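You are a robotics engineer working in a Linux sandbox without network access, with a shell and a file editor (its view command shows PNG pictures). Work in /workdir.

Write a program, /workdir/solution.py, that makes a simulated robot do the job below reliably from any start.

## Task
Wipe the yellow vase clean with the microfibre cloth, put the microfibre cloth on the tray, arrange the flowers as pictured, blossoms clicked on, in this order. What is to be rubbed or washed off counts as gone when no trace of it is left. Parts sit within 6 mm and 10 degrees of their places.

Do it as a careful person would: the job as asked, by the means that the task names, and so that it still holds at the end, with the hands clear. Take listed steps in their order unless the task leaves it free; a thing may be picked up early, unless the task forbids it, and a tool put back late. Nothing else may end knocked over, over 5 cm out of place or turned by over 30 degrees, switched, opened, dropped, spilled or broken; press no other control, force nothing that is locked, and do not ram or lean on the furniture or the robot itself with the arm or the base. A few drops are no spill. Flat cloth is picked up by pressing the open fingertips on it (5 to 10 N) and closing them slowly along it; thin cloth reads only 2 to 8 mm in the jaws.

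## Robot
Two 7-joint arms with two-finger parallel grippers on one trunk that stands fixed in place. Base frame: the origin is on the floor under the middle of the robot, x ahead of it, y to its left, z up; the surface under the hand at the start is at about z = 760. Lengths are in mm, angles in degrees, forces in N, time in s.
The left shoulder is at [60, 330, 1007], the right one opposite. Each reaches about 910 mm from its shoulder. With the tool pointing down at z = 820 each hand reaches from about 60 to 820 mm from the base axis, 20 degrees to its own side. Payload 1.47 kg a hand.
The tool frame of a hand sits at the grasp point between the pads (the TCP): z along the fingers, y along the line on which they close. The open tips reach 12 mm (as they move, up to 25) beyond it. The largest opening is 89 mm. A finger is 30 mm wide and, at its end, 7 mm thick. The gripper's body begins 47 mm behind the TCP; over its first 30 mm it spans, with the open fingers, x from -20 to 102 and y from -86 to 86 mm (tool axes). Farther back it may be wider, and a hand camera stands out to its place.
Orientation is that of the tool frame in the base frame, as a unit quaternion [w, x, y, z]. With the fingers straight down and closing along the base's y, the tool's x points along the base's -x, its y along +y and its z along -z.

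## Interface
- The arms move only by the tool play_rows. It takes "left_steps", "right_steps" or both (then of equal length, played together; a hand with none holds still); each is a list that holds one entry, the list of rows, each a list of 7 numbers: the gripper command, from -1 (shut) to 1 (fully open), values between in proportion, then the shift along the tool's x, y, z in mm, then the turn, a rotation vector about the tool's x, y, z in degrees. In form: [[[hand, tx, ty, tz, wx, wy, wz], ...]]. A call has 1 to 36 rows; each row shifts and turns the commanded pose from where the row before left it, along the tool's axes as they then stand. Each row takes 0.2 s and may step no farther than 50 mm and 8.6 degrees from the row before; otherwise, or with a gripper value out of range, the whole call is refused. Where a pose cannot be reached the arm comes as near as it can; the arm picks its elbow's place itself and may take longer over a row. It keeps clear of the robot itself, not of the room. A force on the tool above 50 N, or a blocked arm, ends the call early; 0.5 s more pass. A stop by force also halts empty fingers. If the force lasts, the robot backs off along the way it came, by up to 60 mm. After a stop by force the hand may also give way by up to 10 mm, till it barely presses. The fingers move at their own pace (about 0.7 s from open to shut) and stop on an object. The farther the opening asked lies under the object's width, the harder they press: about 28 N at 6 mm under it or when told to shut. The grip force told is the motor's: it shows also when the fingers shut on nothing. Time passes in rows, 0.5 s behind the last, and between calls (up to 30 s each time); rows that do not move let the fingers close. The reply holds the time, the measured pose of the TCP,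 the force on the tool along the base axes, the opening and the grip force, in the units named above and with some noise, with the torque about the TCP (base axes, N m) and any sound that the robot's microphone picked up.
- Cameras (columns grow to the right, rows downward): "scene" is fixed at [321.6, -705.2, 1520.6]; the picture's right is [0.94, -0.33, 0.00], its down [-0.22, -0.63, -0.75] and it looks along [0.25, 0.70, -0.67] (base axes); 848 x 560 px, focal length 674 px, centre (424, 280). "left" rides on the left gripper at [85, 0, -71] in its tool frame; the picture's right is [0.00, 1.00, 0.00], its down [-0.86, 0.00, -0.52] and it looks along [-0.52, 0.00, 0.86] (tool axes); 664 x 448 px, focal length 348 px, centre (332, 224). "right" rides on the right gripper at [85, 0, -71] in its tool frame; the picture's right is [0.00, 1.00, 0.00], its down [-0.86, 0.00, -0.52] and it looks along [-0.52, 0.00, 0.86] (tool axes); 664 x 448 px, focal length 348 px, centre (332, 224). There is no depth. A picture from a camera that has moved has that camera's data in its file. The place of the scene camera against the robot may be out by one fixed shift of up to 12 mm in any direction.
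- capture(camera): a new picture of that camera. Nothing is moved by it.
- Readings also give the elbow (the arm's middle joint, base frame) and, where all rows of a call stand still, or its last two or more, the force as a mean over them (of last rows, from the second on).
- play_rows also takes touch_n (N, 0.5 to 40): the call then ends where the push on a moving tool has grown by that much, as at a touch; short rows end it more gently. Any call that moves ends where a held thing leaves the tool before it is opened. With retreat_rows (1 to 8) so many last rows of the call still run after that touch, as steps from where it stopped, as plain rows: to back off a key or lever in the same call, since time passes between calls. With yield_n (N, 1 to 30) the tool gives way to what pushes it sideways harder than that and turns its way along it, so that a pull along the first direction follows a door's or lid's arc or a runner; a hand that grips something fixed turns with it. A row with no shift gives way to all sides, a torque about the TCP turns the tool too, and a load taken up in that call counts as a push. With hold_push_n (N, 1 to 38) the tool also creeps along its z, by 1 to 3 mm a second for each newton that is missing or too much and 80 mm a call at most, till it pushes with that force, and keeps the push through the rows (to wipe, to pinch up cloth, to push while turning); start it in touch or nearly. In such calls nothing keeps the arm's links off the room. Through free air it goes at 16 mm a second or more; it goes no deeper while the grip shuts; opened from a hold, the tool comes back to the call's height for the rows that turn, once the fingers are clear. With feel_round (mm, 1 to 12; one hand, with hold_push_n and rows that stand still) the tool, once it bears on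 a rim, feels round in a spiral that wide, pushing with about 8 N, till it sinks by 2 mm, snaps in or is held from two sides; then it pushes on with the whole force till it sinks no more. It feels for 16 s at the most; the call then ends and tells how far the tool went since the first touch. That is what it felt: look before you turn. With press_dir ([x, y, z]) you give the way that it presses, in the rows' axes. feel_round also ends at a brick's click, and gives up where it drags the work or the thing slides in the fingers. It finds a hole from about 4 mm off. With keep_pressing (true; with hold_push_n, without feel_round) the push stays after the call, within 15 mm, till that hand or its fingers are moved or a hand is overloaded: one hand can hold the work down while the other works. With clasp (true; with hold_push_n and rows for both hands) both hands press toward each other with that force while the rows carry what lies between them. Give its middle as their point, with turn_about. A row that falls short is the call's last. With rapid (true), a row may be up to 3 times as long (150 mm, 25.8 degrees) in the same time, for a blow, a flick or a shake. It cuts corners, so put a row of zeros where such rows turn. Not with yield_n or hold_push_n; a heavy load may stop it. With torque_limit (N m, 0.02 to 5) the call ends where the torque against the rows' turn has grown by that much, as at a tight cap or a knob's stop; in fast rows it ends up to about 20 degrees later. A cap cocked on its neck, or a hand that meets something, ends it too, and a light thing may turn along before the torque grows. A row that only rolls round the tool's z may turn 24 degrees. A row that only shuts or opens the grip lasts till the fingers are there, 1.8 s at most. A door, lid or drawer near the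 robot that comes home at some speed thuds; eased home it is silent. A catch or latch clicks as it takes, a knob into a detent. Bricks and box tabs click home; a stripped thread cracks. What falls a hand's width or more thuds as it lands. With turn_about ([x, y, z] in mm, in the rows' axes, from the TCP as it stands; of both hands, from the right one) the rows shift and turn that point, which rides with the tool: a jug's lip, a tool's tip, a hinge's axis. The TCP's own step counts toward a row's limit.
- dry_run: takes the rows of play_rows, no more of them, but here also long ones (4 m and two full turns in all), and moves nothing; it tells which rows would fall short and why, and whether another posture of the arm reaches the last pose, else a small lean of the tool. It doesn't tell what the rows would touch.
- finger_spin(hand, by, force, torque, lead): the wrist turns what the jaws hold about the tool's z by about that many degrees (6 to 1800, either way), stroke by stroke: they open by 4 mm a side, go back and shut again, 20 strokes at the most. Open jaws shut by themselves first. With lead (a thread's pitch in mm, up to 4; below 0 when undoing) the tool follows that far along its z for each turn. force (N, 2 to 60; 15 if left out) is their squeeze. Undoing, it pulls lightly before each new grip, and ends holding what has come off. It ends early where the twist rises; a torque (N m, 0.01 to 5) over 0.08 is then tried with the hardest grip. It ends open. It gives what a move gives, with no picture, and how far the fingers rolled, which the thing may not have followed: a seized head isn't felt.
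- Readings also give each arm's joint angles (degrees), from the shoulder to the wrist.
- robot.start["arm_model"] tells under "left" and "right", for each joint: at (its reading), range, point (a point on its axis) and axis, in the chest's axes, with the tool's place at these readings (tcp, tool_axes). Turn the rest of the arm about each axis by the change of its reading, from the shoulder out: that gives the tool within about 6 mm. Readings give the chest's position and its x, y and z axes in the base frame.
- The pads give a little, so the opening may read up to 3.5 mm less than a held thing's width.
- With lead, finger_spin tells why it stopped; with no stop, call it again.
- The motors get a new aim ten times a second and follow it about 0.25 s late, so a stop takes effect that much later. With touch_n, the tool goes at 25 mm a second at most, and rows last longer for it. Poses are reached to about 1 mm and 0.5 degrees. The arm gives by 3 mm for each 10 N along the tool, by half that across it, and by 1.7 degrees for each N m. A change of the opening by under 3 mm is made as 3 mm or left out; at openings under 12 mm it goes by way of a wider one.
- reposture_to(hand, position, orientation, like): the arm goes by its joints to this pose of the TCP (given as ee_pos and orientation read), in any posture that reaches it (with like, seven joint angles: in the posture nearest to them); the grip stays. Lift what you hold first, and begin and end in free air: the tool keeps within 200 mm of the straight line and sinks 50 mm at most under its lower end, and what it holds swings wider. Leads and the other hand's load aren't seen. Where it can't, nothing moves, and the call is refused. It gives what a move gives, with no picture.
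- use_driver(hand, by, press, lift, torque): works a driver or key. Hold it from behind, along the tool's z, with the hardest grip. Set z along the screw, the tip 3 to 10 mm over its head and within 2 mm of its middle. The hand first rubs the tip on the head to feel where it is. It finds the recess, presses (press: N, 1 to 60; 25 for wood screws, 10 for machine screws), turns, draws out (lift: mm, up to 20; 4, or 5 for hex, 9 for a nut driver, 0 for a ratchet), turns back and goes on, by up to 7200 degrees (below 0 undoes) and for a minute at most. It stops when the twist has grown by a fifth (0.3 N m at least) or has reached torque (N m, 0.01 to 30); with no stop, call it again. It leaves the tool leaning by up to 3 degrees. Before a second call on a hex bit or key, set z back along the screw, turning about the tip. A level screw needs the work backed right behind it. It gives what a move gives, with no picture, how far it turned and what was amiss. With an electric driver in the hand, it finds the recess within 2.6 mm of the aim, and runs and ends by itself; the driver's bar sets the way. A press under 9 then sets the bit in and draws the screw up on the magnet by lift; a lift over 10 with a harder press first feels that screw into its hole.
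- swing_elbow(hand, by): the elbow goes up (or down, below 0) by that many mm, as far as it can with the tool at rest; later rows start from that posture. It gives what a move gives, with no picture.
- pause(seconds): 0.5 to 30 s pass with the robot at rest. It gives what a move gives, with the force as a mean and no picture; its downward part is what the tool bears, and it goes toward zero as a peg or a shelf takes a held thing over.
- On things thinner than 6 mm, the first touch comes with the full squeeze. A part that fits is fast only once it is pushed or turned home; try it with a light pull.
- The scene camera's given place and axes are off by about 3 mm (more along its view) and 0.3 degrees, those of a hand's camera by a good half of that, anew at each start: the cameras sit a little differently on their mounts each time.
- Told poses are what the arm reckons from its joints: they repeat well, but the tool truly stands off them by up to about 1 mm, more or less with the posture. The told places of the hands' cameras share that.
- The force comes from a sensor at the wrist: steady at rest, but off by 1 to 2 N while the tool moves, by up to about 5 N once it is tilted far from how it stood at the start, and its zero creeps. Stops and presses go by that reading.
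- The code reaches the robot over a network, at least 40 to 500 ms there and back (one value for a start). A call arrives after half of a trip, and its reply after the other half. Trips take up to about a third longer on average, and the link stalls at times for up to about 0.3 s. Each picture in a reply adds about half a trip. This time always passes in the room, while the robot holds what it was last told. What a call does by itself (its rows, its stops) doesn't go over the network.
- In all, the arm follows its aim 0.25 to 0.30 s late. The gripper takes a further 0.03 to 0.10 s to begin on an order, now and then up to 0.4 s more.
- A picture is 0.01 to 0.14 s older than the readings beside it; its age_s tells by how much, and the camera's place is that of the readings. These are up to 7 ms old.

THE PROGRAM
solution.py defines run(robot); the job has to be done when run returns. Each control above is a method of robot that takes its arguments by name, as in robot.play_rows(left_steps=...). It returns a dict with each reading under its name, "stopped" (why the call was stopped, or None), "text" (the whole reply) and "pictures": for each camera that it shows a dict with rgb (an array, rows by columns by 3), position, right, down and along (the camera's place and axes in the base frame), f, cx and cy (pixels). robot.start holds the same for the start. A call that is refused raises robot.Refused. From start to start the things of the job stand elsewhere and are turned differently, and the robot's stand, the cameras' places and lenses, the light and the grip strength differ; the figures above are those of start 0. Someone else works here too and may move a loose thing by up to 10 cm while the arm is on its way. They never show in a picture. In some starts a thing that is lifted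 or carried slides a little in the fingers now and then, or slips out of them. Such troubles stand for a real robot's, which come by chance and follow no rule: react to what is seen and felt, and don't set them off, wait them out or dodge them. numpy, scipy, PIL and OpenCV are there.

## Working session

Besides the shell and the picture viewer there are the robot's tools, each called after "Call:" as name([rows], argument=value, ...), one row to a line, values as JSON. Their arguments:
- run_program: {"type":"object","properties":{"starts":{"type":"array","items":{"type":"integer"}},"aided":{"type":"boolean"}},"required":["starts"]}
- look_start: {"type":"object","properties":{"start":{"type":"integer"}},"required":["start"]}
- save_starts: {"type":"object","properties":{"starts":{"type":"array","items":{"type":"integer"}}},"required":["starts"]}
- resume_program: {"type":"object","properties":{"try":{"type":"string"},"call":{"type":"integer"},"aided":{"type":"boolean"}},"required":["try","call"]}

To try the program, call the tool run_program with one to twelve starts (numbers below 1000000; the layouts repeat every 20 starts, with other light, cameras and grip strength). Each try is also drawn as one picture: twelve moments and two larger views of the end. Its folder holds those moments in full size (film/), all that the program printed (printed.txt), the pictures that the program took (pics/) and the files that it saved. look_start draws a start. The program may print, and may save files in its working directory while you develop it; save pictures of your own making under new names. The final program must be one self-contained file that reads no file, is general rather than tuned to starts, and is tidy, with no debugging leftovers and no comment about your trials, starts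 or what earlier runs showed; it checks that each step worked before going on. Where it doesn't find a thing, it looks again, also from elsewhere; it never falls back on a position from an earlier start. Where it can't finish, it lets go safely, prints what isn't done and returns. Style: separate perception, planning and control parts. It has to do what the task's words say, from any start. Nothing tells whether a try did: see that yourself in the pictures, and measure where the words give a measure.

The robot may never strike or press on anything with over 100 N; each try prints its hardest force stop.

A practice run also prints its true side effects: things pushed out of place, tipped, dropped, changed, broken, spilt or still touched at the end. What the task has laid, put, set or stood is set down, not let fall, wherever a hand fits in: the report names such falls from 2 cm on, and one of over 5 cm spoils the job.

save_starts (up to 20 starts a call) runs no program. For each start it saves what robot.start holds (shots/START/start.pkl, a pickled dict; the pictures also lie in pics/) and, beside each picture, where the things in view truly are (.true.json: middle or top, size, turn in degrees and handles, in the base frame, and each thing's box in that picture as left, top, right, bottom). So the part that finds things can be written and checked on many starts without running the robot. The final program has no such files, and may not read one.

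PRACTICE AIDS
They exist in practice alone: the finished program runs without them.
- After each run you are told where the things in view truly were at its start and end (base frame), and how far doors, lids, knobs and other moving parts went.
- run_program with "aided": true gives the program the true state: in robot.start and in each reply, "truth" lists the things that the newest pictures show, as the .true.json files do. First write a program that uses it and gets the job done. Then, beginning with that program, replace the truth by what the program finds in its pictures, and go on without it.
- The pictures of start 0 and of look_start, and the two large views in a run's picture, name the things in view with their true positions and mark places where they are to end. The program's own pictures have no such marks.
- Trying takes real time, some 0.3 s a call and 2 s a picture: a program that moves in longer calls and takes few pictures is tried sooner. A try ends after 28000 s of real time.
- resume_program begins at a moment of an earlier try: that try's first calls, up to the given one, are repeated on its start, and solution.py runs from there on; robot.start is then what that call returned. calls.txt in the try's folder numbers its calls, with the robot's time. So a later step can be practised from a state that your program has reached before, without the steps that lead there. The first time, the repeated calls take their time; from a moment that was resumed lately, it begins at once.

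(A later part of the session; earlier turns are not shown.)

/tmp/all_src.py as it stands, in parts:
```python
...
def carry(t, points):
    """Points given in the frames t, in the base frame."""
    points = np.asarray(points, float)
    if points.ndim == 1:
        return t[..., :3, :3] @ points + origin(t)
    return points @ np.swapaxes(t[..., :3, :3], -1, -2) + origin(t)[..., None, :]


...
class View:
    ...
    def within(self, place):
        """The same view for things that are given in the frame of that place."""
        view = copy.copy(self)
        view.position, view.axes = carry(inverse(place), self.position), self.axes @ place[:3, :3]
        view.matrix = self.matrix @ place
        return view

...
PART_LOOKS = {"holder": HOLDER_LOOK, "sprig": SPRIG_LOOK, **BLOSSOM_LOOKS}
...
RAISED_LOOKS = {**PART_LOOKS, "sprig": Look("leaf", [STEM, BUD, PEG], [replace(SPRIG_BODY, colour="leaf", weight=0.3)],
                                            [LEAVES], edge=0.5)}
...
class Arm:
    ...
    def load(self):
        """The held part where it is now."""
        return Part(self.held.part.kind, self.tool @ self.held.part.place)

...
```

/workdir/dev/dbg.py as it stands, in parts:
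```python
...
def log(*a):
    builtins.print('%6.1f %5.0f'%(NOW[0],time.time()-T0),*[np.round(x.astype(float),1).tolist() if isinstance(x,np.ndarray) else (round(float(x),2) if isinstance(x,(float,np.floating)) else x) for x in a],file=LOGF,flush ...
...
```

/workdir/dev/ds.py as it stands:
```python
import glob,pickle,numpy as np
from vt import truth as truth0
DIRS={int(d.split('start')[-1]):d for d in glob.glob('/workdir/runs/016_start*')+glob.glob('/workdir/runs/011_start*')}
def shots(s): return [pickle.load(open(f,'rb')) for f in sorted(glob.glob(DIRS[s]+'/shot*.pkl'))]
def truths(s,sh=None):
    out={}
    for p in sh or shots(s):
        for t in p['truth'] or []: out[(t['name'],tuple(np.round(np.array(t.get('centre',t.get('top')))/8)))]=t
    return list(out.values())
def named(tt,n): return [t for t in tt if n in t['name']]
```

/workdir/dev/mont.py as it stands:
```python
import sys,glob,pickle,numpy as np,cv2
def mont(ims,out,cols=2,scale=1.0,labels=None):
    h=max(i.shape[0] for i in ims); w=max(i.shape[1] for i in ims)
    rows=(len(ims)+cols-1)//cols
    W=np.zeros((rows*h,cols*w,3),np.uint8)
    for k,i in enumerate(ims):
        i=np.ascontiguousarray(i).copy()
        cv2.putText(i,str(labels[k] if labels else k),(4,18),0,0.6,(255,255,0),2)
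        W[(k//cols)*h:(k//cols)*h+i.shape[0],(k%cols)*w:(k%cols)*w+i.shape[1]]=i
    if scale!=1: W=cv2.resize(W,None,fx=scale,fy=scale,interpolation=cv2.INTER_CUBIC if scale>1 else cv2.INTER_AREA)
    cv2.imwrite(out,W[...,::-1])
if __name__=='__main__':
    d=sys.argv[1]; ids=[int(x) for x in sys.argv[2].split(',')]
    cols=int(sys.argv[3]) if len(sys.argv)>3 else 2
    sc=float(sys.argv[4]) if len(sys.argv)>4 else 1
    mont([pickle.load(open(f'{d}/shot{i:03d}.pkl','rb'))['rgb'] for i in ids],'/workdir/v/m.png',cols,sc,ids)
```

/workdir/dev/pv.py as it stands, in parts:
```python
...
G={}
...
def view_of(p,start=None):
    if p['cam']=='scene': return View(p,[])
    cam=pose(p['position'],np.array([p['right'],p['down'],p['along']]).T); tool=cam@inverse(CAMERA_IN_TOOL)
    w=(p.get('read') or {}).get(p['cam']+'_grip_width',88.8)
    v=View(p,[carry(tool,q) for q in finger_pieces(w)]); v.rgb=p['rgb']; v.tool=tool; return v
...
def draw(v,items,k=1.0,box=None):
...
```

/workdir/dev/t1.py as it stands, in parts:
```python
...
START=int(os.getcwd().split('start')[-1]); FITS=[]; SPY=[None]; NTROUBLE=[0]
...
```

```bash
cd /workdir; cat > dev/lg.sh <<'E'
#!/bin/bash
# lg.sh RUN START : the log without raw calls
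grep -v -E '^ *[0-9.]+ +[0-9]+ +#' /workdir/runs/$1_start$2/log.txt | sed -E 's/^ *([0-9]+)\.[0-9] +[0-9]+ /\1 /; s/ +/ /g' | cut -c1-${W:-190}
E
chmod +x dev/lg.sh; dev/lg.sh 017 100
```

```text
0 SURVEY
30 survey -> 
 holder 0.61 [ 457. -208. 801.] tilt 2 
 sprig 0.65 [ 561. -295. 772.] tilt 81 
 sprig 0.63 [539. -61. 785.] tilt 80 
 sprig 0.56 [ 615. -178. 792.] tilt 75 
 sprig 0.55 [ 669. -265. 775.] tilt 83 
 sprig 0.43 [ 432. -112. 786.] tilt 79 
 white 0.61 [355. -67. 772.] tilt 1 
 white 0.26 [748. 295. 777.] tilt 71 
 pink 0.51 [391. -8. 772.] tilt 1 
 pink 0.58 [454. 109. 772.] tilt 1 
 pink 0.57 [ 529. -238. 784.] tilt 1 
 pink 0.53 [ 420. -279. 772.] tilt 1
30 PICK holder None
30 pick -> right ('tube', 36) cost 0.59 [458.0, -207.7, 838.8] tilt 1.84 to axis 0
53 relocate -> fit0 holder 0.74 [ 456. -208. 801.] err [-1.9 -0.9 0.6] tilt 1/0
53 pick -> right ('tube', 36) cost 0.26 [455.4, -208.4, 838.5] tilt 1.19 to axis 0
58 touch -> False short 0 goal-tool [0.2, -0.2, 0.3]
59 seize -> right tube 13.2
60 fit1 gauge Pholder [12] 0.49 moved foot [0.9, -0.4, 0.6] top [-0.2, -0.3, 0.6] err [-1.1 -1. 0.2] tilt 2/0
63 SEAT None right None cost 0.26 [544.0, 87.7, 948.2] tilt 1.48 None
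70 fit2 gauge Pholder [13, 14, 15] 0.60 moved foot [-0.5, -0.6, 0.5] top [0.7, -0.5, 0.5] err [-0.3 -1.4 -0.4] tilt 1/2
70 fit3 seat VASE_LOOK [13, 14, 15] 0.32 moved foot [-1.3, 5.6, 0.0] top [-1.3, 5.6, 0.0] err [-0.2 1.8 0. ] tilt 0/0
76 touch -> True short 4.85 goal-tool [-0.3, -0.6, -4.8]
83 seat -> done
85 PICK sprig 0
85 pick -> right ('bud', 30) cost 2.45 [409.2, -174.2, 802.2] tilt 69.6 to axis 10
94 relocate -> fit4 sprig 0.67 [ 432. -112. 786.] err [-2.4 -0.5 1.2] tilt 78/79
94 pick -> right ('bud', 30) cost 2.0 [409.6, -175.0, 803.3] tilt 68.92 to axis 10
99 touch -> False short 0 goal-tool [0.1, 0.3, 0.2]
100 seize -> right bud 11.2
102 fit5 gauge Rsprig [23] 0.56 moved foot [-1.6, 0.5, 0.2] top [0.0, 0.3, -0.0] err [-2.7 -0.4 0.5] tilt 77/79
107 PLANT 0 right None cost 0.6 [539.6, 91.1, 1035.4] tilt 9.01 None
107 fit6 gauge Rsprig [24] 0.55 moved foot [-4.3, 0.4, 1.0] top [1.2, 0.8, 0.3] err [ 1.9 -1.3 0.5] tilt 3/2
107 fit7 follow_holder Pholder [24] 0.70 moved foot [1.0, 0.9, -0.2] top [1.0, 0.9, -0.2] err [ 0.8 -0. -0.4] tilt 0/0
109 fit8 gauge Rsprig [25] 0.54 moved foot [-12.2, -0.0, 0.5] top [0.0, -0.1, -0.1] err [ 6.9 -1.9 1.2] tilt 6/4
109 fit9 follow_holder Pholder [24, 25] 0.72 moved foot [-0.3, -0.0, -0.4] top [-0.3, -0.0, -0.4] err [ 0.5 -0.1 -0.9] tilt 0/0
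116 touch -> False short 0 goal-tool [-0.1, 0.1, 0.2]
119 fit10 follow_sprig BUD_LOOK [26] 0.49 moved foot [-0.3, -0.5, -1.1] top [1.9, 2.9, -1.2] err [ 4.3 -0.7 12. ] tilt 2/21
119 plant -> done
119 PICK sprig 1
119 pick -> right ('stem', 22) cost 2.19 [655.7, -294.7, 787.8] tilt 0.0 to axis 83
130 relocate -> fit11 sprig 0.63 [ 671. -265. 772.] err [-3.1 -1.7 -0.3] tilt 81/81
130 pick -> right ('stem', 22) cost 2.23 [657.8, -294.5, 786.4] tilt 0.0 to axis 81
135 touch -> False short 0 goal-tool [-0.4, -0.1, -0.5]
137 seize -> right stem 4.8
138 fit12 gauge Rsprig [31] 0.46 moved foot [0.1, 1.7, 1.1] top [-0.4, -0.7, -1.3] err [-2.2 -1.9 -1.4] tilt 80/81
138 HAND_OVER right None cost 0.16 [418.8, 244.9, 862.9] tilt 19.71 None left None cost 0.53 [420.0, 338.8, 893.9] tilt 60.0 None
151 fit13 hand_over Rsprig [32, 33, 34] 0.20 moved foot [-0.3, 1.2, 1.4] top [1.1, 1.4, 0.9] err [-0.6 -1.9 0.1] tilt 60/61
154 touch -> False short 0 goal-tool [0.0, -0.4, -0.3]
156 seize -> left bud 11.2
166 fit14 gauge Rsprig [35] 0.43 moved foot [-1.6, 1.4, 0.4] top [1.0, 0.1, 0.4] err [-1.1 -1.5 0.4] tilt 62/61
170 PLANT 1 left None cost 0.26 [583.8, 134.4, 1006.8] tilt 19.18 None
170 fit15 gauge Rsprig [36] 0.51 moved foot [1.7, -1.1, 0.3] top [1.9, 0.8, 0.3] err [ 0.3 -0.5 -1.8] tilt 19/19
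170 fit16 follow_holder Pholder [36] 0.60 moved foot [0.2, -1.6, -0.0] top [0.2, -1.6, -0.0] err [ 0.7 -1.6 -0.9] tilt 0/0
172 fit17 gauge Rsprig [37] 0.46 moved foot [1.4, -0.1, -0.1] top [0.3, -0.5, -0.1] err [ 1.4 -0.8 -2. ] tilt 20/20
172 fit18 follow_holder Pholder [36, 37] 0.62 moved foot [0.1, -0.1, 0.2] top [0.1, -0.1, 0.2] err [ 0.8 -1.7 -0.7] tilt 0/0
178 touch -> False short 0 goal-tool [-1.3, 0.0, -1.7]
186 fit19 follow_sprig BUD_LOOK [38, 39, 40] 0.51 moved foot [-0.6, -0.5, 0.1] top [3.6, 3.0, -2.0] err [ 0.7 -0.5 -1.8] tilt 23/23
186 plant -> done
186 PICK sprig 2
186 pick -> right ('stem', 22) cost 2.3 [530.8, -307.3, 786.6] tilt 0.0 to axis 81
200 relocate -> fit20 sprig 0.67 [ 559. -296. 772.] err [-3.1 -1.7 0.8] tilt 81/81
200 pick -> right ('stem', 22) cost 2.15 [529.0, -308.7, 786.5] tilt 0.0 to axis 81
205 touch -> False short 0 goal-tool [-0.1, -0.1, -0.5]
206 seize -> right stem 4.8
208 fit21 gauge Rsprig [45] 0.45 moved foot [0.9, -0.0, 1.6] top [0.2, 0.7, -2.2] err [-3.5 -1.9 1.4] tilt 79/81
208 HAND_OVER right None cost 0.19 [471.8, 248.9, 863.3] tilt 19.0 None left None cost 0.56 [519.4, 330.9, 893.9] tilt 60.0 None
223 fit22 hand_over Rsprig [46, 47, 48] 0.44 moved foot [1.2, 0.4, 2.3] top [4.0, 4.1, -6.7] err [ 1.2 -1. -3. ] tilt 65/62
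226 touch -> False short 0 goal-tool [-0.2, 0.5, -0.1]
228 seize -> left bud 11.2
239 fit23 gauge Rsprig [49] 0.50 moved foot [-1.8, -0.1, -0.9] top [-3.4, 1.2, -0.9] err [ 0.3 -1.9 0.7] tilt 64/63
241 PLANT 2 left None cost 0.27 [506.4, 131.7, 1006.0] tilt 19.74 None
241 fit24 gauge Rsprig [50] 0.58 moved foot [1.6, -0.1, 0.7] top [0.7, 0.0, 0.7] err [ 0.4 -2.4 -0.5] tilt 20/22
241 fit25 follow_holder Pholder [50] 0.47 moved foot [0.4, 0.0, 0.1] top [0.4, 0.0, 0.1] err [ 1.2 -0.7 -0.7] tilt 0/0
243 fit26 gauge Rsprig [51] 0.52 moved foot [-2.5, 0.6, -0.1] top [0.2, 0.3, -0.2] err [-0.6 -2.2 -0.6] tilt 19/21
243 fit27 follow_holder Pholder [50, 51] 0.54 moved foot [0.1, -0.1, 0.1] top [0.1, -0.1, 0.1] err [ 1.3 -0.7 -0.5] tilt 0/0
247 touch -> True short 33.16 goal-tool [7.8, -8.4, -31.1]
252 touch -> True short 2.73 goal-tool [0.6, -0.4, -2.7]
259 fit28 follow_sprig BUD_LOOK [52, 53, 54] 0.56 moved foot [0.7, -0.5, -1.0] top [-2.6, 0.7, -2.2] err [ 0.1 -1.7 -2.2] tilt 22/23
259 plant -> done
259 PICK sprig 4
259 pick -> right ('stem', 22) cost 3.59 [588.6, -207.6, 798.2] tilt 0.0 to axis 75
276 relocate -> fit29 sprig 0.64 [ 612. -184. 786.] err [-1.3 -2.8 0.8] tilt 79/79
276 pick -> right ('stem', 22) cost 3.78 [589.5, -207.4, 799.2] tilt 0.0 to axis 79
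281 touch -> False short 0 goal-tool [-0.1, 0.5, 0.3]
282 seize -> right stem 4.8
284 fit30 gauge Rsprig [59] 0.41 moved foot [0.2, -0.9, 1.3] top [-0.3, 0.5, -0.8] err [-2.3 -2.8 0.4] tilt 78/79
284 HAND_OVER right None cost 0.14 [420.9, 244.7, 862.8] tilt 17.65 None left None cost 0.5 [426.3, 341.0, 890.9] tilt 71.44 None
296 fit31 hand_over Rsprig [60, 61, 62] 0.30 moved foot [1.1, 0.6, 1.1] top [1.5, 1.9, -1.2] err [ 1.6 -2.6 -0.3] tilt 61/62
299 touch -> False short 0 goal-tool [-0.0, 0.3, -0.2]
301 seize -> left bud 11.2
311 fit32 gauge Rsprig [63] 0.51 moved foot [-6.1, 0.8, 2.6] top [0.6, 1.3, 0.4] err [-1.4 -3.2 1.6] tilt 63/61
318 PLANT 4 left None cost 1.17 [579.1, 45.9, 1008.4] tilt 14.28 None
318 fit33 gauge Rsprig [64] 0.61 moved foot [4.4, -0.8, -2.2] top [-1.8, -0.6, -0.2] err [-0.1 1.9 -2.3] tilt 23/23
318 fit34 follow_holder Pholder [64] 0.39 moved foot [0.8, -0.0, -0.1] top [0.8, -0.0, -0.1] err [ 1.1 0.2 -0.6] tilt 0/0
320 fit35 gauge Rsprig [65] 0.58 moved foot [-0.3, 0.3, 0.2] top [-0.6, 0.2, 0.3] err [ 0.3 2.1 -1.2] tilt 20/21
320 fit36 follow_holder Pholder [64, 65] 0.43 moved foot [-0.2, -0.2, -0.4] top [-0.2, -0.2, -0.4] err [ 0.9 0. -1. ] tilt 0/0
326 touch -> False short 0 goal-tool [0.6, 0.0, -1.7]
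334 fit37 follow_sprig BUD_LOOK [66, 67, 68] 0.67 moved foot [-0.1, 0.5, -0.5] top [-0.3, -2.0, -1.1] err [ 0.4 1.9 -0.9] tilt 21/22
334 plant -> done
334 PICK sprig 3
334 pick -> left ('stem', 14) cost 4.01 [514.2, -82.7, 799.3] tilt 0.0 to axis 80
344 relocate -> fit38 sprig 0.73 [540. -61. 785.] err [ 1.6 -0.9 0.2] tilt 79/79
344 pick -> left ('stem', 14) cost 3.8 [515.1, -82.1, 799.0] tilt 0.0 to axis 79
351 touch -> False short 0 goal-tool [-0.5, 0.1, -0.7]
353 seize -> left stem 4.8
354 fit39 gauge Rsprig [73] 0.38 moved foot [0.2, -0.8, -1.5] top [-0.1, -1.7, 0.3] err [ 0.7 -0.8 -0.1] tilt 80/79
354 HAND_OVER left None cost 0.43 [438.1, 309.4, 861.1] tilt 20.02 None right None cost 0.91 [390.6, 229.1, 893.9] tilt 60.0 None
373 fit40 hand_over Rsprig [74, 75, 76] 0.24 moved foot [-5.4, -6.9, -6.9] top [-2.0, -2.8, 1.3] err [-5.5 -3.8 -1.5] tilt 55/59
377 touch -> False short 0 goal-tool [-0.2, -0.3, -0.2]
378 seize -> right bud 11.6
383 fit41 gauge Rsprig [77] 0.51 moved foot [-0.8, -0.1, 0.6] top [3.2, -0.7, 0.7] err [-4.2 -3.5 -0.8] tilt 53/59
389 PLANT 3 right None cost 0.22 [502.8, 44.3, 1004.7] tilt 22.01 None
389 fit42 gauge Rsprig [78] 0.43 moved foot [-13.9, 0.4, -1.7] top [0.4, 1.6, -0.2] err [-9.9 -4. 0.9] tilt 13/26
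389 fit43 follow_holder Pholder [78] 0.42 moved foot [-3.8, -0.2, -0.1] top [-3.8, -0.2, -0.1] err [-0.9 -1.2 -1.1] tilt 0/0
391 fit44 gauge Rsprig [79] 0.46 moved foot [12.9, 1.0, 1.7] top [1.7, -0.1, 0.4] err [-3.3 -1.7 1.6] tilt 25/33
391 fit45 follow_holder Pholder [78, 79] 0.44 moved foot [-0.2, -0.1, -0.2] top [-0.2, -0.1, -0.2] err [-1.1 -1.3 -1.3] tilt 0/0
397 touch -> True short 6.98 goal-tool [1.9, 2.1, -6.4]
405 fit46 follow_sprig BUD_LOOK [80, 81, 82] 0.34 moved foot [-0.8, 0.1, -0.7] top [6.2, 0.4, 0.9] err [3.3 2.4 4.8] tilt 17/40
405 plant -> done
405 PICK white 0
405 pick -> right ('petals', 50) cost 0.57 [356.9, -65.0, 795.3] tilt 10.97 to axis 10
416 relocate -> fit47 white 0.64 [354. -68. 772.] err [-3.8 -1.6 1.1] tilt 1/0
416 pick -> right ('petals', 50) cost 0.56 [356.0, -65.6, 795.3] tilt 10.69 to axis 10
421 touch -> False short 0 goal-tool [0.1, -0.3, 0.2]
423 seize -> right petals 31.6
424 fit48 gauge Pwhite [87] 0.53 moved foot [-0.2, 0.9, 0.0] top [-0.3, 0.8, 0.1] err [-3.6 -1.1 -0. ] tilt 1/1
429 CLICK 0 right None cost 0.52 [540.4, 93.1, 1052.0] tilt 9.76 None
434 fit49 gauge Pwhite [88, 89, 90] 0.37 moved foot [1.5, 0.2, 0.1] top [1.4, 0.5, 0.1] err [ 0.5 -1.5 -1. ] tilt 3/2
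434 fit50 follow_sprig BUD_LOOK [88, 89, 90] 0.05 moved foot [0.2, 0.2, 0.2] top [-1.1, -1.3, 0.2] err [22.2 6.5 26.8] tilt 1/28
434 SET_DOWN right
441 touch -> True short 5.49 goal-tool [0.2, -0.1, -5.5]
444 PRINT Trouble: the bud is not where it was seen.
444 SURVEY
478 survey -> 
 white 0.66 [422. 290. 772.] tilt 1 
 white 0.30 [ 337. -487. 771.] tilt 67 
 pink 0.46 [392. -8. 772.] tilt 1 
 pink 0.54 [456. 110. 772.] tilt 1 
 pink 0.51 [ 531. -240. 784.] tilt 1 
 pink 0.45 [ 420. -280. 772.] tilt 1
478 PICK white 0
478 pick -> left ('petals', 50) cost 0.53 [424.6, 290.1, 795.3] tilt 11.17 to axis 10
502 relocate -> fit51 white 0.79 [421. 290. 772.] err [ 2.3 -2.7 1.1] tilt 1/0
502 pick -> left ('petals', 50) cost 0.25 [423.4, 290.2, 795.4] tilt 9.4 to axis 10
507 touch -> False short 0 goal-tool [-0.2, -0.6, 0.3]
508 seize -> left petals 31.6
510 fit52 gauge Pwhite [103] 0.43 moved foot [1.6, -0.7, 0.1] top [0.9, -0.9, 0.2] err [ 2.1 -2.6 -0.6] tilt 3/1
516 CLICK 0 left None cost 0.26 [544.3, 91.8, 1052.1] tilt 11.27 None
521 fit53 gauge Pwhite [104, 105, 106] 0.60 moved foot [-0.1, -0.6, 0.1] top [0.0, -0.7, 0.1] err [ 0.2 -3.2 -0.4] tilt 2/2
521 fit54 follow_sprig BUD_LOOK [104, 105, 106] 0.24 moved foot [1.1, 0.2, 0.6] top [-7.1, -1.2, 0.5] err [19.5 6.5 27.1] tilt 3/28
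523 fit55 gauge Pwhite [105, 106, 107] 0.59 moved foot [-0.1, -0.0, 0.1] top [-0.2, -0.1, 0.1] err [-0.1 -3.9 0.2] tilt 4/2
523 fit56 follow_sprig BUD_LOOK [104, 105, 106, 107] 0.27 moved foot [0.0, -0.0, 0.1] top [-0.4, 0.1, 0.1] err [19.4 6.5 27.2] tilt 4/28
528 touch -> False short 0 goal-tool [-0.2, 1.0, -0.4]
531 PRINT Trouble: the blossom does not click.
534 CLICK 0 left None cost 0.04 [533.5, 89.5, 1052.8] tilt 9.38 None
538 fit57 gauge Pwhite [109, 110, 111] 0.59 moved foot [-0.3, 0.2, 0.4] top [-0.1, 0.2, 0.4] err [-0.2 -2.8 -0.6] tilt 3/3
538 fit58 follow_sprig BUD_LOOK [109, 110, 111] 0.27 moved foot [0.9, -0.0, -0.7] top [-5.4, 0.1, -1.3] err [16.9 6.6 26.1] tilt 7/28
540 fit59 gauge Pwhite [110, 111, 112] 0.57 moved foot [-0.2, -0.2, 0.2] top [-0.2, -0.3, 0.2] err [-0.3 -2.9 -0.8] tilt 6/6
540 fit60 follow_sprig BUD_LOOK [109, 110, 111, 112] 0.28 moved foot [0.2, -0.1, -0.7] top [-0.5, 0.3, -0.8] err [16.7 6.7 25.4] tilt 7/28
545 touch -> False short 0 goal-tool [-0.5, 0.7, -0.9]
548 PRINT Trouble: the blossom does not click.
551 CLICK 0 left None cost 0.04 [525.2, 89.8, 1051.1] tilt 8.27 None
555 fit61 gauge Pwhite [114, 115, 116] 0.58 moved foot [0.1, 0.1, -0.0] top [0.2, -0.0, -0.0] err [ 0.1 -2.7 -1.7] tilt 7/7
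555 fit62 follow_sprig BUD_LOOK [114, 115, 116] 0.25 moved foot [0.7, -0.1, 0.4] top [-4.7, 0.7, -0.4] err [14.5 7. 25.3] tilt 10/28
557 fit63 gauge Pwhite [115, 116, 117] 0.56 moved foot [-0.3, -0.2, 0.2] top [-0.3, -0.1, 0.2] err [ 0.7 -3.7 -1. ] tilt 10/10
557 fit64 follow_sprig BUD_LOOK [114, 115, 116, 117] 0.28 moved foot [0.4, -0.1, -1.4] top [-0.9, 0.5, -1.7] err [14.2 7.3 23.8] tilt 11/28
562 touch -> False short 0 goal-tool [-0.4, 0.6, -0.7]
565 PRINT Trouble: the blossom does not click.
565 ENOUGH
565 END
```

```bash
cd /workdir/dev; cat > fv.py <<'E'
"""fv.py RUN START fitids [half] [zoom] : overlay fits"""
from pv import *
def rundir(r,s): return f'/workdir/runs/{r}_start{s}'
def shot(r,s,i): return pickle.load(open(f'{rundir(r,s)}/shot{i:03d}.pkl','rb'))
def fits(r,s): return pickle.load(open(rundir(r,s)+'/fits.pkl','rb'))
def look_of(n): return G[n] if n.endswith('_LOOK') else (PART_LOOKS if n[0]=='P' else RAISED_LOOKS)[n[1:]]
def views_for(r,s,f): return [view_of(shot(r,s,i)).within(b) for i,b in f['shots']]
def mid_of(f,T): return carry(T,{'BUD_LOOK':108,'VASE_LOOK':80,'Rsprig':45,'Psprig':59,'Pholder':30}.get(f['look'],12)*Z)
if __name__=='__main__':
    r,s=sys.argv[1:3]; F=fits(r,s); h=int(sys.argv[4]) if len(sys.argv)>4 else 80; k=float(sys.argv[5]) if len(sys.argv)>5 else 3; ims=[]
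    for spec in sys.argv[3].split(','):
        f=F[int(spec.rstrip('lr'))]; V=views_for(r,s,f)
        for v in (V[-1:] if 'l' in spec else V):
            ims.append(draw(v,[] if 'r' in spec else [(look_of(f['look']),f['after'])],k,(mid_of(f,f['after']),h)))
    mont(ims,'/workdir/v/m.png',max(1,int(1500//(2*h*k))),1.0)
E
python fv.py 017 100 5,6,8,42,44,24,26,33,35 80 3
```

```text
(no output)
```

View /workdir/v/m.png

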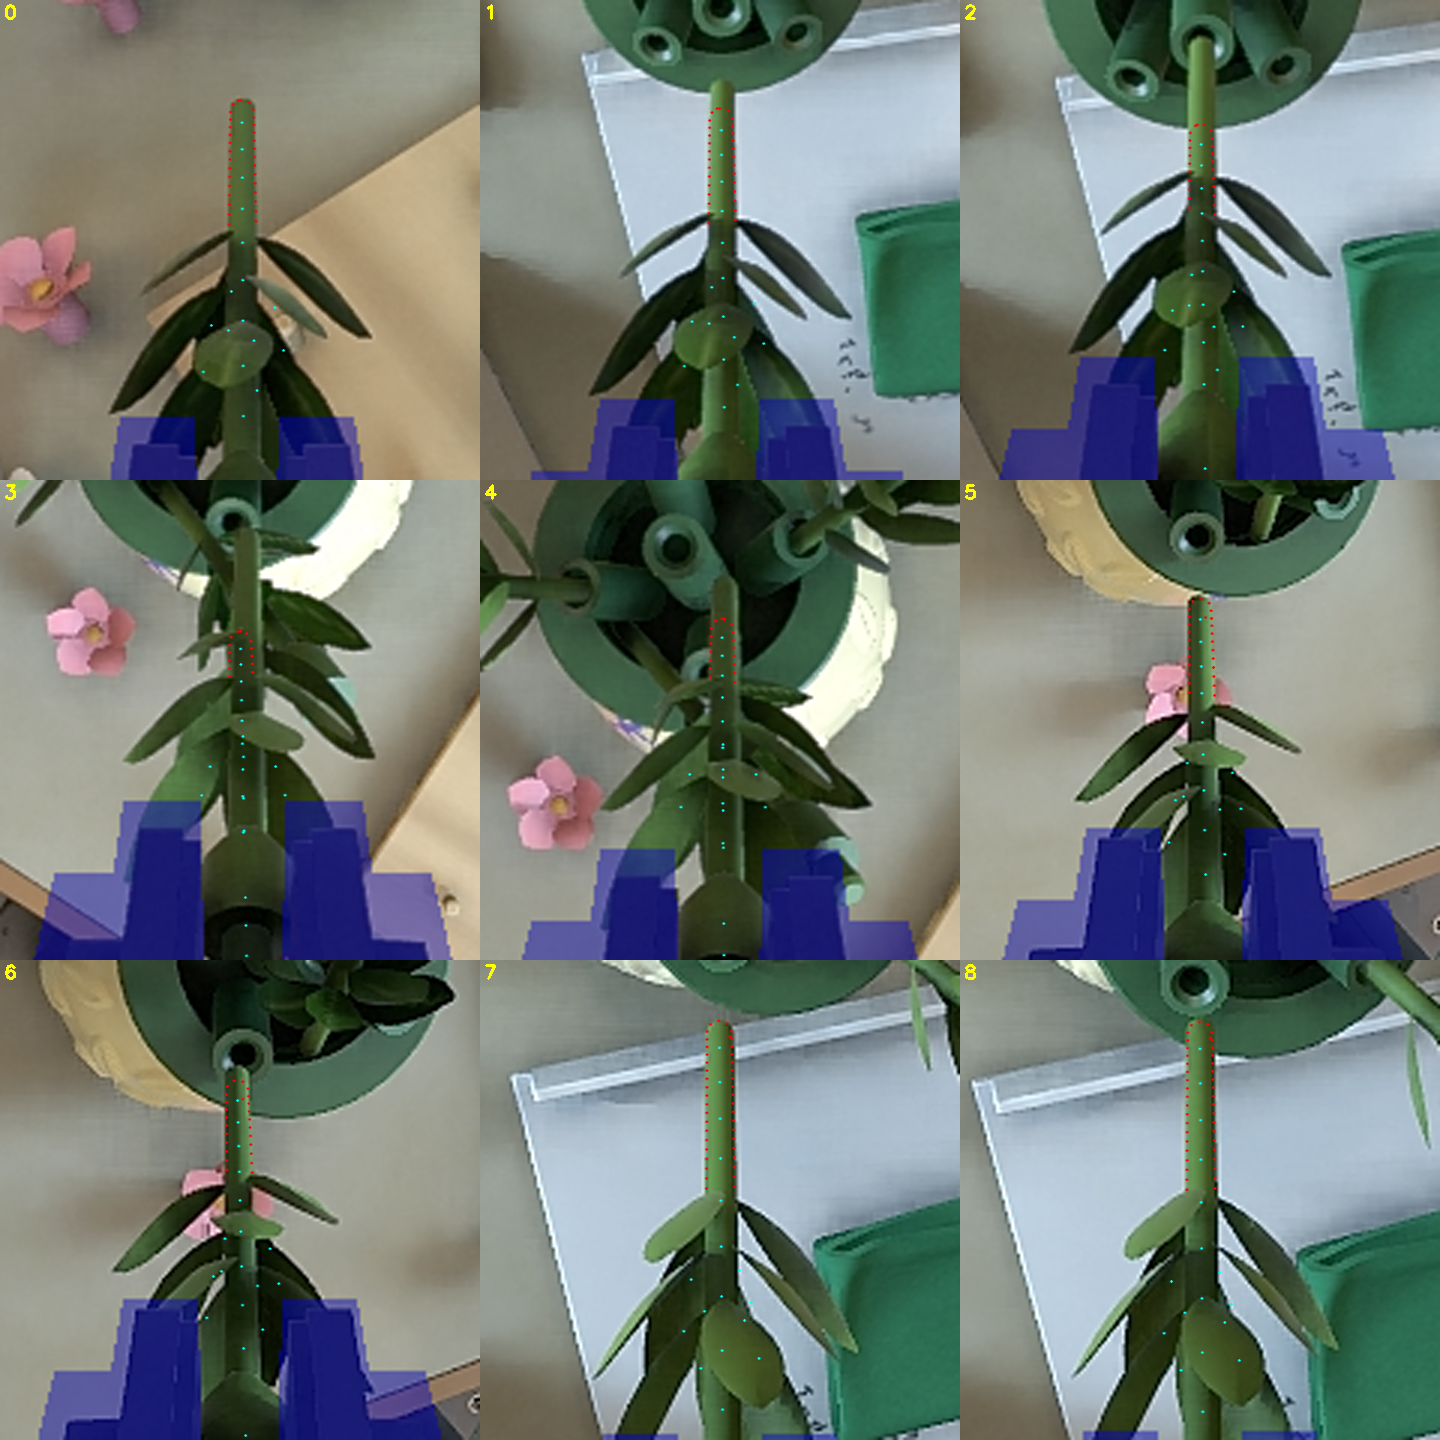

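```bash
cd /workdir; W=150 dev/lg.sh 017 105 | tail -n +16 | grep -v -E "follow_holder|touch -> False"; echo; echo =====111;  W=150 dev/lg.sh 017 111 | tail -n +16| grep -v -E "follow_holder|touch -> False"
```

```text
31 pick -> left ('tube', 36) cost 0.6 [323.5, -121.8, 828.1] tilt 0.55 to axis 0
58 relocate -> fit0 holder 0.72 [ 324. -122. 790.] err [ 0.3 -2.5 1.7] tilt 0/0
58 pick -> left ('tube', 36) cost 0.15 [324.3, -122.2, 827.7] tilt 0.36 to axis 0
65 seize -> left tube 13.2
66 fit1 gauge Pholder [12] 0.52 moved foot [-0.6, 2.0, -1.3] top [0.4, 1.3, -1.2] err [ 0.6 -2.4 2.9] tilt 2/0
70 SEAT None left None cost 0.14 [486.8, 220.8, 946.7] tilt 1.31 None
76 fit2 gauge Pholder [13, 14, 15] 0.53 moved foot [-1.3, -0.4, -0.0] top [-0.0, -0.2, 0.0] err [ 0.6 -2.1 2.3] tilt 2/1
76 fit3 seat VASE_LOOK [13, 14, 15] 0.37 moved foot [3.6, 0.1, 0.0] top [3.6, 0.1, 0.0] err [ 4. -4.1 0. ] tilt 0/0
80 touch -> True short 7.93 goal-tool [-0.4, -0.9, -7.9]
89 seat -> done
90 PICK sprig 0
90 pick -> left ('bud', 30) cost 0.73 [518.7, -73.8, 903.7] tilt 4.55 to axis 0
99 relocate -> fit4 sprig 0.49 [524. -71. 835.] err [ 1. -4.2 4.1] tilt 7/8
99 pick -> left ('bud', 30) cost 0.17 [522.9, -79.6, 902.5] tilt 7.22 to axis 0
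107 seize -> left bud 11.7
109 fit5 gauge Rsprig [23] 0.52 moved foot [0.1, 0.2, 0.4] top [2.1, 1.9, 0.4] err [ 2. -5.4 5. ] tilt 8/8
112 PLANT 0 left None cost 0.16 [488.2, 221.6, 1037.0] tilt 1.35 None
112 fit6 gauge Rsprig [24] 0.54 moved foot [-6.7, 0.4, 0.1] top [2.4, -0.1, 0.7] err [ 1.5 -3.5 3.6] tilt 5/2
114 fit8 gauge Rsprig [25] 0.41 moved foot [7.7, -0.6, 0.3] top [0.1, -0.5, -0.2] err [ 5.4 -2.3 4.4] tilt 4/7
121 touch -> True short 6.78 goal-tool [-0.9, -0.1, -6.8]
128 fit10 follow_sprig BUD_LOOK [26, 27, 28] 0.49 moved foot [0.9, -0.0, 0.1] top [-5.8, 0.2, -0.1] err [ 2.1 -3.1 0.1] tilt 3/3
128 plant -> done
128 PICK sprig 1
128 pick -> left ('bud', 30) cost 2.37 [270.8, 89.1, 790.6] tilt 60.89 to axis 20
141 relocate -> fit11 sprig 0.71 [319. 134. 773.] err [ 0.9 -3. 0.6] tilt 80/81
141 pick -> left ('bud', 30) cost 1.74 [272.4, 87.1, 791.3] tilt 61.31 to axis 20
148 seize -> left bud 11.7
150 fit12 gauge Rsprig [33] 0.57 moved foot [0.2, -1.3, 0.4] top [0.7, 1.4, 0.3] err [ 1.4 -1.8 -0.1] tilt 80/82
157 PLANT 1 left None cost 0.42 [527.0, 266.2, 1007.5] tilt 31.53 None
157 fit13 gauge Rsprig [34] 0.57 moved foot [-6.8, -1.2, 2.0] top [-0.7, -1.3, 0.1] err [ 2.6 -2.1 0.4] tilt 21/20
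159 fit15 gauge Rsprig [35] 0.53 moved foot [-4.2, 0.1, 1.6] top [0.3, -0.7, 0.3] err [ 3.3 -3.6 1.4] tilt 21/19
164 touch -> True short 25.37 goal-tool [-6.0, -6.1, -23.9]
168 touch -> True short 25.26 goal-tool [-5.8, -6.5, -23.7]
173 touch -> True short 24.41 goal-tool [-6.1, -6.1, -22.8]
177 touch -> True short 24.53 goal-tool [-6.4, -6.4, -22.8]
182 touch -> True short 25.63 goal-tool [-6.9, -6.7, -23.8]
186 touch -> True short 26.24 goal-tool [-6.9, -6.6, -24.4]
190 touch -> True short 26.27 goal-tool [-7.1, -6.9, -24.4]
191 PRINT Trouble: the stem does not find its tube.
194 PLANT 1 left None cost 0.1 [527.9, 265.4, 1008.1] tilt 27.36 None
194 fit17 gauge Rsprig [36] 0.53 moved foot [2.3, -1.0, -1.1] top [-1.3, -0.3, -0.1] err [ 3.6 -5.2 0.9] tilt 20/20
195 fit19 gauge Rsprig [37] 0.51 moved foot [-1.3, 0.3, 0.9] top [1.2, 2.0, 0.2] err [ 5. -5.3 1.2] tilt 21/19
200 touch -> True short 25.02 goal-tool [-6.3, -5.6, -23.6]
204 touch -> True short 24.94 goal-tool [-6.2, -5.6, -23.5]
209 touch -> True short 24.25 goal-tool [-6.0, -5.3, -22.9]
213 touch -> True short 23.98 goal-tool [-5.7, -5.2, -22.7]
218 touch -> True short 24.35 goal-tool [-5.2, -5.4, -23.2]
222 touch -> True short 25.09 goal-tool [-5.7, -5.8, -23.8]
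226 touch -> True short 25.17 goal-tool [-6.0, -5.7, -23.8]
227 PRINT Trouble: the stem does not find its tube.
230 PLANT 1 left None cost 0.09 [525.2, 265.4, 1008.8] tilt 27.07 None
230 fit21 gauge Rsprig [38] 0.52 moved foot [5.7, -0.1, -2.4] top [-0.9, -0.2, -0.4] err [ 3.8 -5.6 -0.5] tilt 19/19
231 fit23 gauge Rsprig [39] 0.50 moved foot [-3.5, 0.2, 1.2] top [0.6, -0.7, -0.0] err [ 4.3 -5.8 0.6] tilt 21/19
236 touch -> True short 25.28 goal-tool [-5.4, -5.9, -24.0]
241 touch -> True short 25.1 goal-tool [-5.2, -5.8, -23.9]
245 touch -> True short 24.18 goal-tool [-5.4, -5.5, -22.9]
249 touch -> True short 24.33 goal-tool [-5.0, -5.7, -23.1]
254 touch -> True short 24.79 goal-tool [-4.4, -6.0, -23.7]
258 touch -> True short 25.47 goal-tool [-4.9, -5.8, -24.4]
263 touch -> True short 24.65 goal-tool [-4.8, -6.0, -23.5]
264 PRINT Trouble: the stem does not find its tube.
266 PLANT 1 left None cost 0.1 [524.9, 266.7, 1007.8] tilt 28.41 None
266 fit25 gauge Rsprig [40] 0.51 moved foot [6.4, 0.6, -2.6] top [-0.4, 0.3, -0.4] err [ 4.9 -6.8 -0.2] tilt 19/20
268 fit27 gauge Rsprig [41] 0.49 moved foot [-2.8, 0.1, 1.0] top [1.1, 0.2, -0.3] err [ 6.3 -8.1 0.9] tilt 21/19
273 touch -> True short 24.97 goal-tool [-5.3, -5.6, -23.8]
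277 touch -> True short 24.14 goal-tool [-5.7, -5.5, -22.8]
282 touch -> True short 23.37 goal-tool [-5.4, -4.9, -22.2]
286 touch -> True short 23.26 goal-tool [-5.3, -4.8, -22.2]
291 touch -> True short 23.3 goal-tool [-5.6, -4.2, -22.3]
304 fit29 follow_sprig BUD_LOOK [42, 43, 44] 0.12 moved foot [-0.1, -0.3, 0.2] top [0.7, 2.2, -0.7] err [ 22.9 24.5 -23.8] tilt 21/3
304 PRINT Trouble: the sprig is not seen in its tube.
304 ENOUGH
304 END

=====111
29 pick -> left ('tube', 36) cost 0.67 [382.7, -150.8, 831.4] tilt 18.36 to axis 0
53 relocate -> fit0 holder 0.75 [ 395. -150. 795.] err [-0.6 0.1 1.5] tilt 19/18
53 pick -> left ('tube', 36) cost 0.22 [383.4, -150.3, 831.5] tilt 18.57 to axis 0
59 seize -> left tube 13.2
60 fit1 gauge Pholder [12] 0.58 moved foot [-0.5, 0.2, 0.1] top [-0.2, -0.0, 0.1] err [-1. 0.2 1.7] tilt 18/18
63 SEAT None left None cost 0.15 [535.2, 209.0, 947.8] tilt 0.3 None
69 fit2 gauge Pholder [13, 14, 15] 0.56 moved foot [-2.3, 1.1, -0.6] top [-0.8, 0.5, -0.6] err [-0.9 -0.3 1.9] tilt 2/1
69 fit3 seat VASE_LOOK [13, 14, 15] 0.39 moved foot [4.0, 0.5, 0.0] top [4.0, 0.5, 0.0] err [ 1.4 -1.2 0. ] tilt 0/0
73 touch -> True short 7.08 goal-tool [0.5, -0.1, -7.1]
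79 seat -> done
80 PICK sprig 0
80 pick -> right ('stem', 22) cost 2.99 [610.9, -69.6, 798.9] tilt 0.0 to axis 80
97 relocate -> fit4 sprig 0.68 [ 587. -100. 783.] err [ 1.5 -1.3 -0.9] tilt 81/81
97 pick -> right ('stem', 22) cost 2.77 [612.7, -69.3, 798.4] tilt 0.0 to axis 81
105 seize -> right stem 4.8
106 fit5 gauge Rsprig [23] 0.24 moved foot [-0.3, 1.9, -0.5] top [-0.5, 1.6, 0.7] err [ 1.4 -2.6 -1.5] tilt 82/81
106 fit6 gauge Rsprig [23] 0.27 moved foot [-0.8, -0.0, 1.2] top [-1.4, 0.6, 6.3] err [ 0.9 -3.7 -5.4] tilt 85/81
106 HAND_OVER right None cost 0.24 [512.9, -316.9, 859.1] tilt 21.95 None left None cost 0.72 [460.6, -229.1, 893.9] tilt 60.0 None
120 fit7 hand_over Rsprig [24, 25, 26] 0.33 moved foot [-5.3, 1.8, -8.6] top [-2.1, -0.2, -3.3] err [-6.2 0.8 -6.7] tilt 57/59
124 seize -> left bud 11.2
128 fit8 gauge Rsprig [27] 0.51 moved foot [8.5, -2.8, 0.9] top [5.0, -1.1, 1.0] err [-1.4 -1.2 -1.7] tilt 59/59
134 PLANT 0 left None cost 0.32 [534.9, 212.2, 1037.2] tilt 1.96 None
134 fit9 gauge Rsprig [28] 0.55 moved foot [-6.2, 0.1, 0.2] top [0.7, 0.6, 0.2] err [-4. -0.7 -1.3] tilt 4/1
136 fit11 gauge Rsprig [29] 0.51 moved foot [6.9, -0.2, -0.1] top [0.6, -0.8, -0.2] err [ 0.3 -1.8 -1.3] tilt 3/4
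143 touch -> True short 1.0 goal-tool [-0.7, 0.1, -1.0]
149 fit13 follow_sprig BUD_LOOK [30, 31, 32] 0.53 moved foot [0.3, -0.3, -0.7] top [-1.7, 1.9, -0.7] err [-1.7 -1.1 -0.1] tilt 2/2
149 plant -> done
149 PICK sprig 4
149 pick -> right ('stem', 22) cost 3.68 [661.9, -5.2, 822.3] tilt 0.0 to axis 110
163 relocate -> fit14 sprig 0.66 [631. -11. 795.] err [-0.6 -0.6 -1.4] tilt 110/109
163 pick -> right ('stem', 22) cost 3.46 [662.0, -5.1, 822.1] tilt 0.0 to axis 110
170 seize -> right stem 4.8
172 fit15 gauge Rsprig [37] 0.25 moved foot [0.9, -1.3, 1.1] top [-0.5, 0.1, -3.2] err [-1.6 -0.1 -0.3] tilt 107/109
172 fit16 gauge Rsprig [37] 0.32 moved foot [-8.9, -1.5, -12.8] top [1.6, 1.7, 10.6] err [-4.9 -0.9 0.1] tilt 121/109
172 HAND_OVER right None cost 0.27 [509.2, -315.2, 855.1] tilt 47.23 None left None cost 0.75 [460.6, -229.1, 893.9] tilt 60.0 None
188 fit17 hand_over Rsprig [38, 39, 40] 0.35 moved foot [-6.4, 9.8, -9.5] top [-0.6, 2.2, 4.2] err [-3.7 6.9 -1.5] tilt 51/61
194 PRINT Trouble: the left hand shut to 6.0 mm on the sprig's bud.
195 HAND_OVER right None cost 0.09 [512.7, -320.7, 864.4] tilt 38.62 None left None cost 0.12 [460.6, -229.1, 893.9] tilt 60.0 None
215 fit18 hand_over Rsprig [41, 42, 43] 0.32 moved foot [3.6, 3.9, -0.5] top [3.1, -0.7, 5.4] err [ 0.3 8.1 -0.1] tilt 56/70
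221 PRINT Trouble: the left hand shut to 6.0 mm on the sprig's bud.
223 HAND_OVER right None cost 0.07 [508.6, -322.3, 864.7] tilt 35.02 None left None cost 0.11 [460.6, -229.1, 893.9] tilt 60.0 None
241 fit19 hand_over Rsprig [44, 45, 46] 0.31 moved foot [-1.5, 3.1, -0.7] top [-1.8, -0.5, 4.2] err [-2.1 8.8 0.8] tilt 57/74
248 PRINT Trouble: the left hand shut to 6.0 mm on the sprig's bud.
249 HAND_OVER right None cost 0.06 [509.7, -323.5, 865.3] tilt 32.08 None left None cost 0.1 [460.6, -229.1, 893.9] tilt 60.0 None
268 fit20 hand_over Rsprig [47, 48, 49] 0.35 moved foot [0.1, 0.6, -3.3] top [-0.5, -3.0, 1.3] err [-1.5 8.1 0.7] tilt 57/77
275 PRINT Trouble: the left hand shut to 0.0 mm on the sprig's bud.
275 ENOUGH
275 END
```

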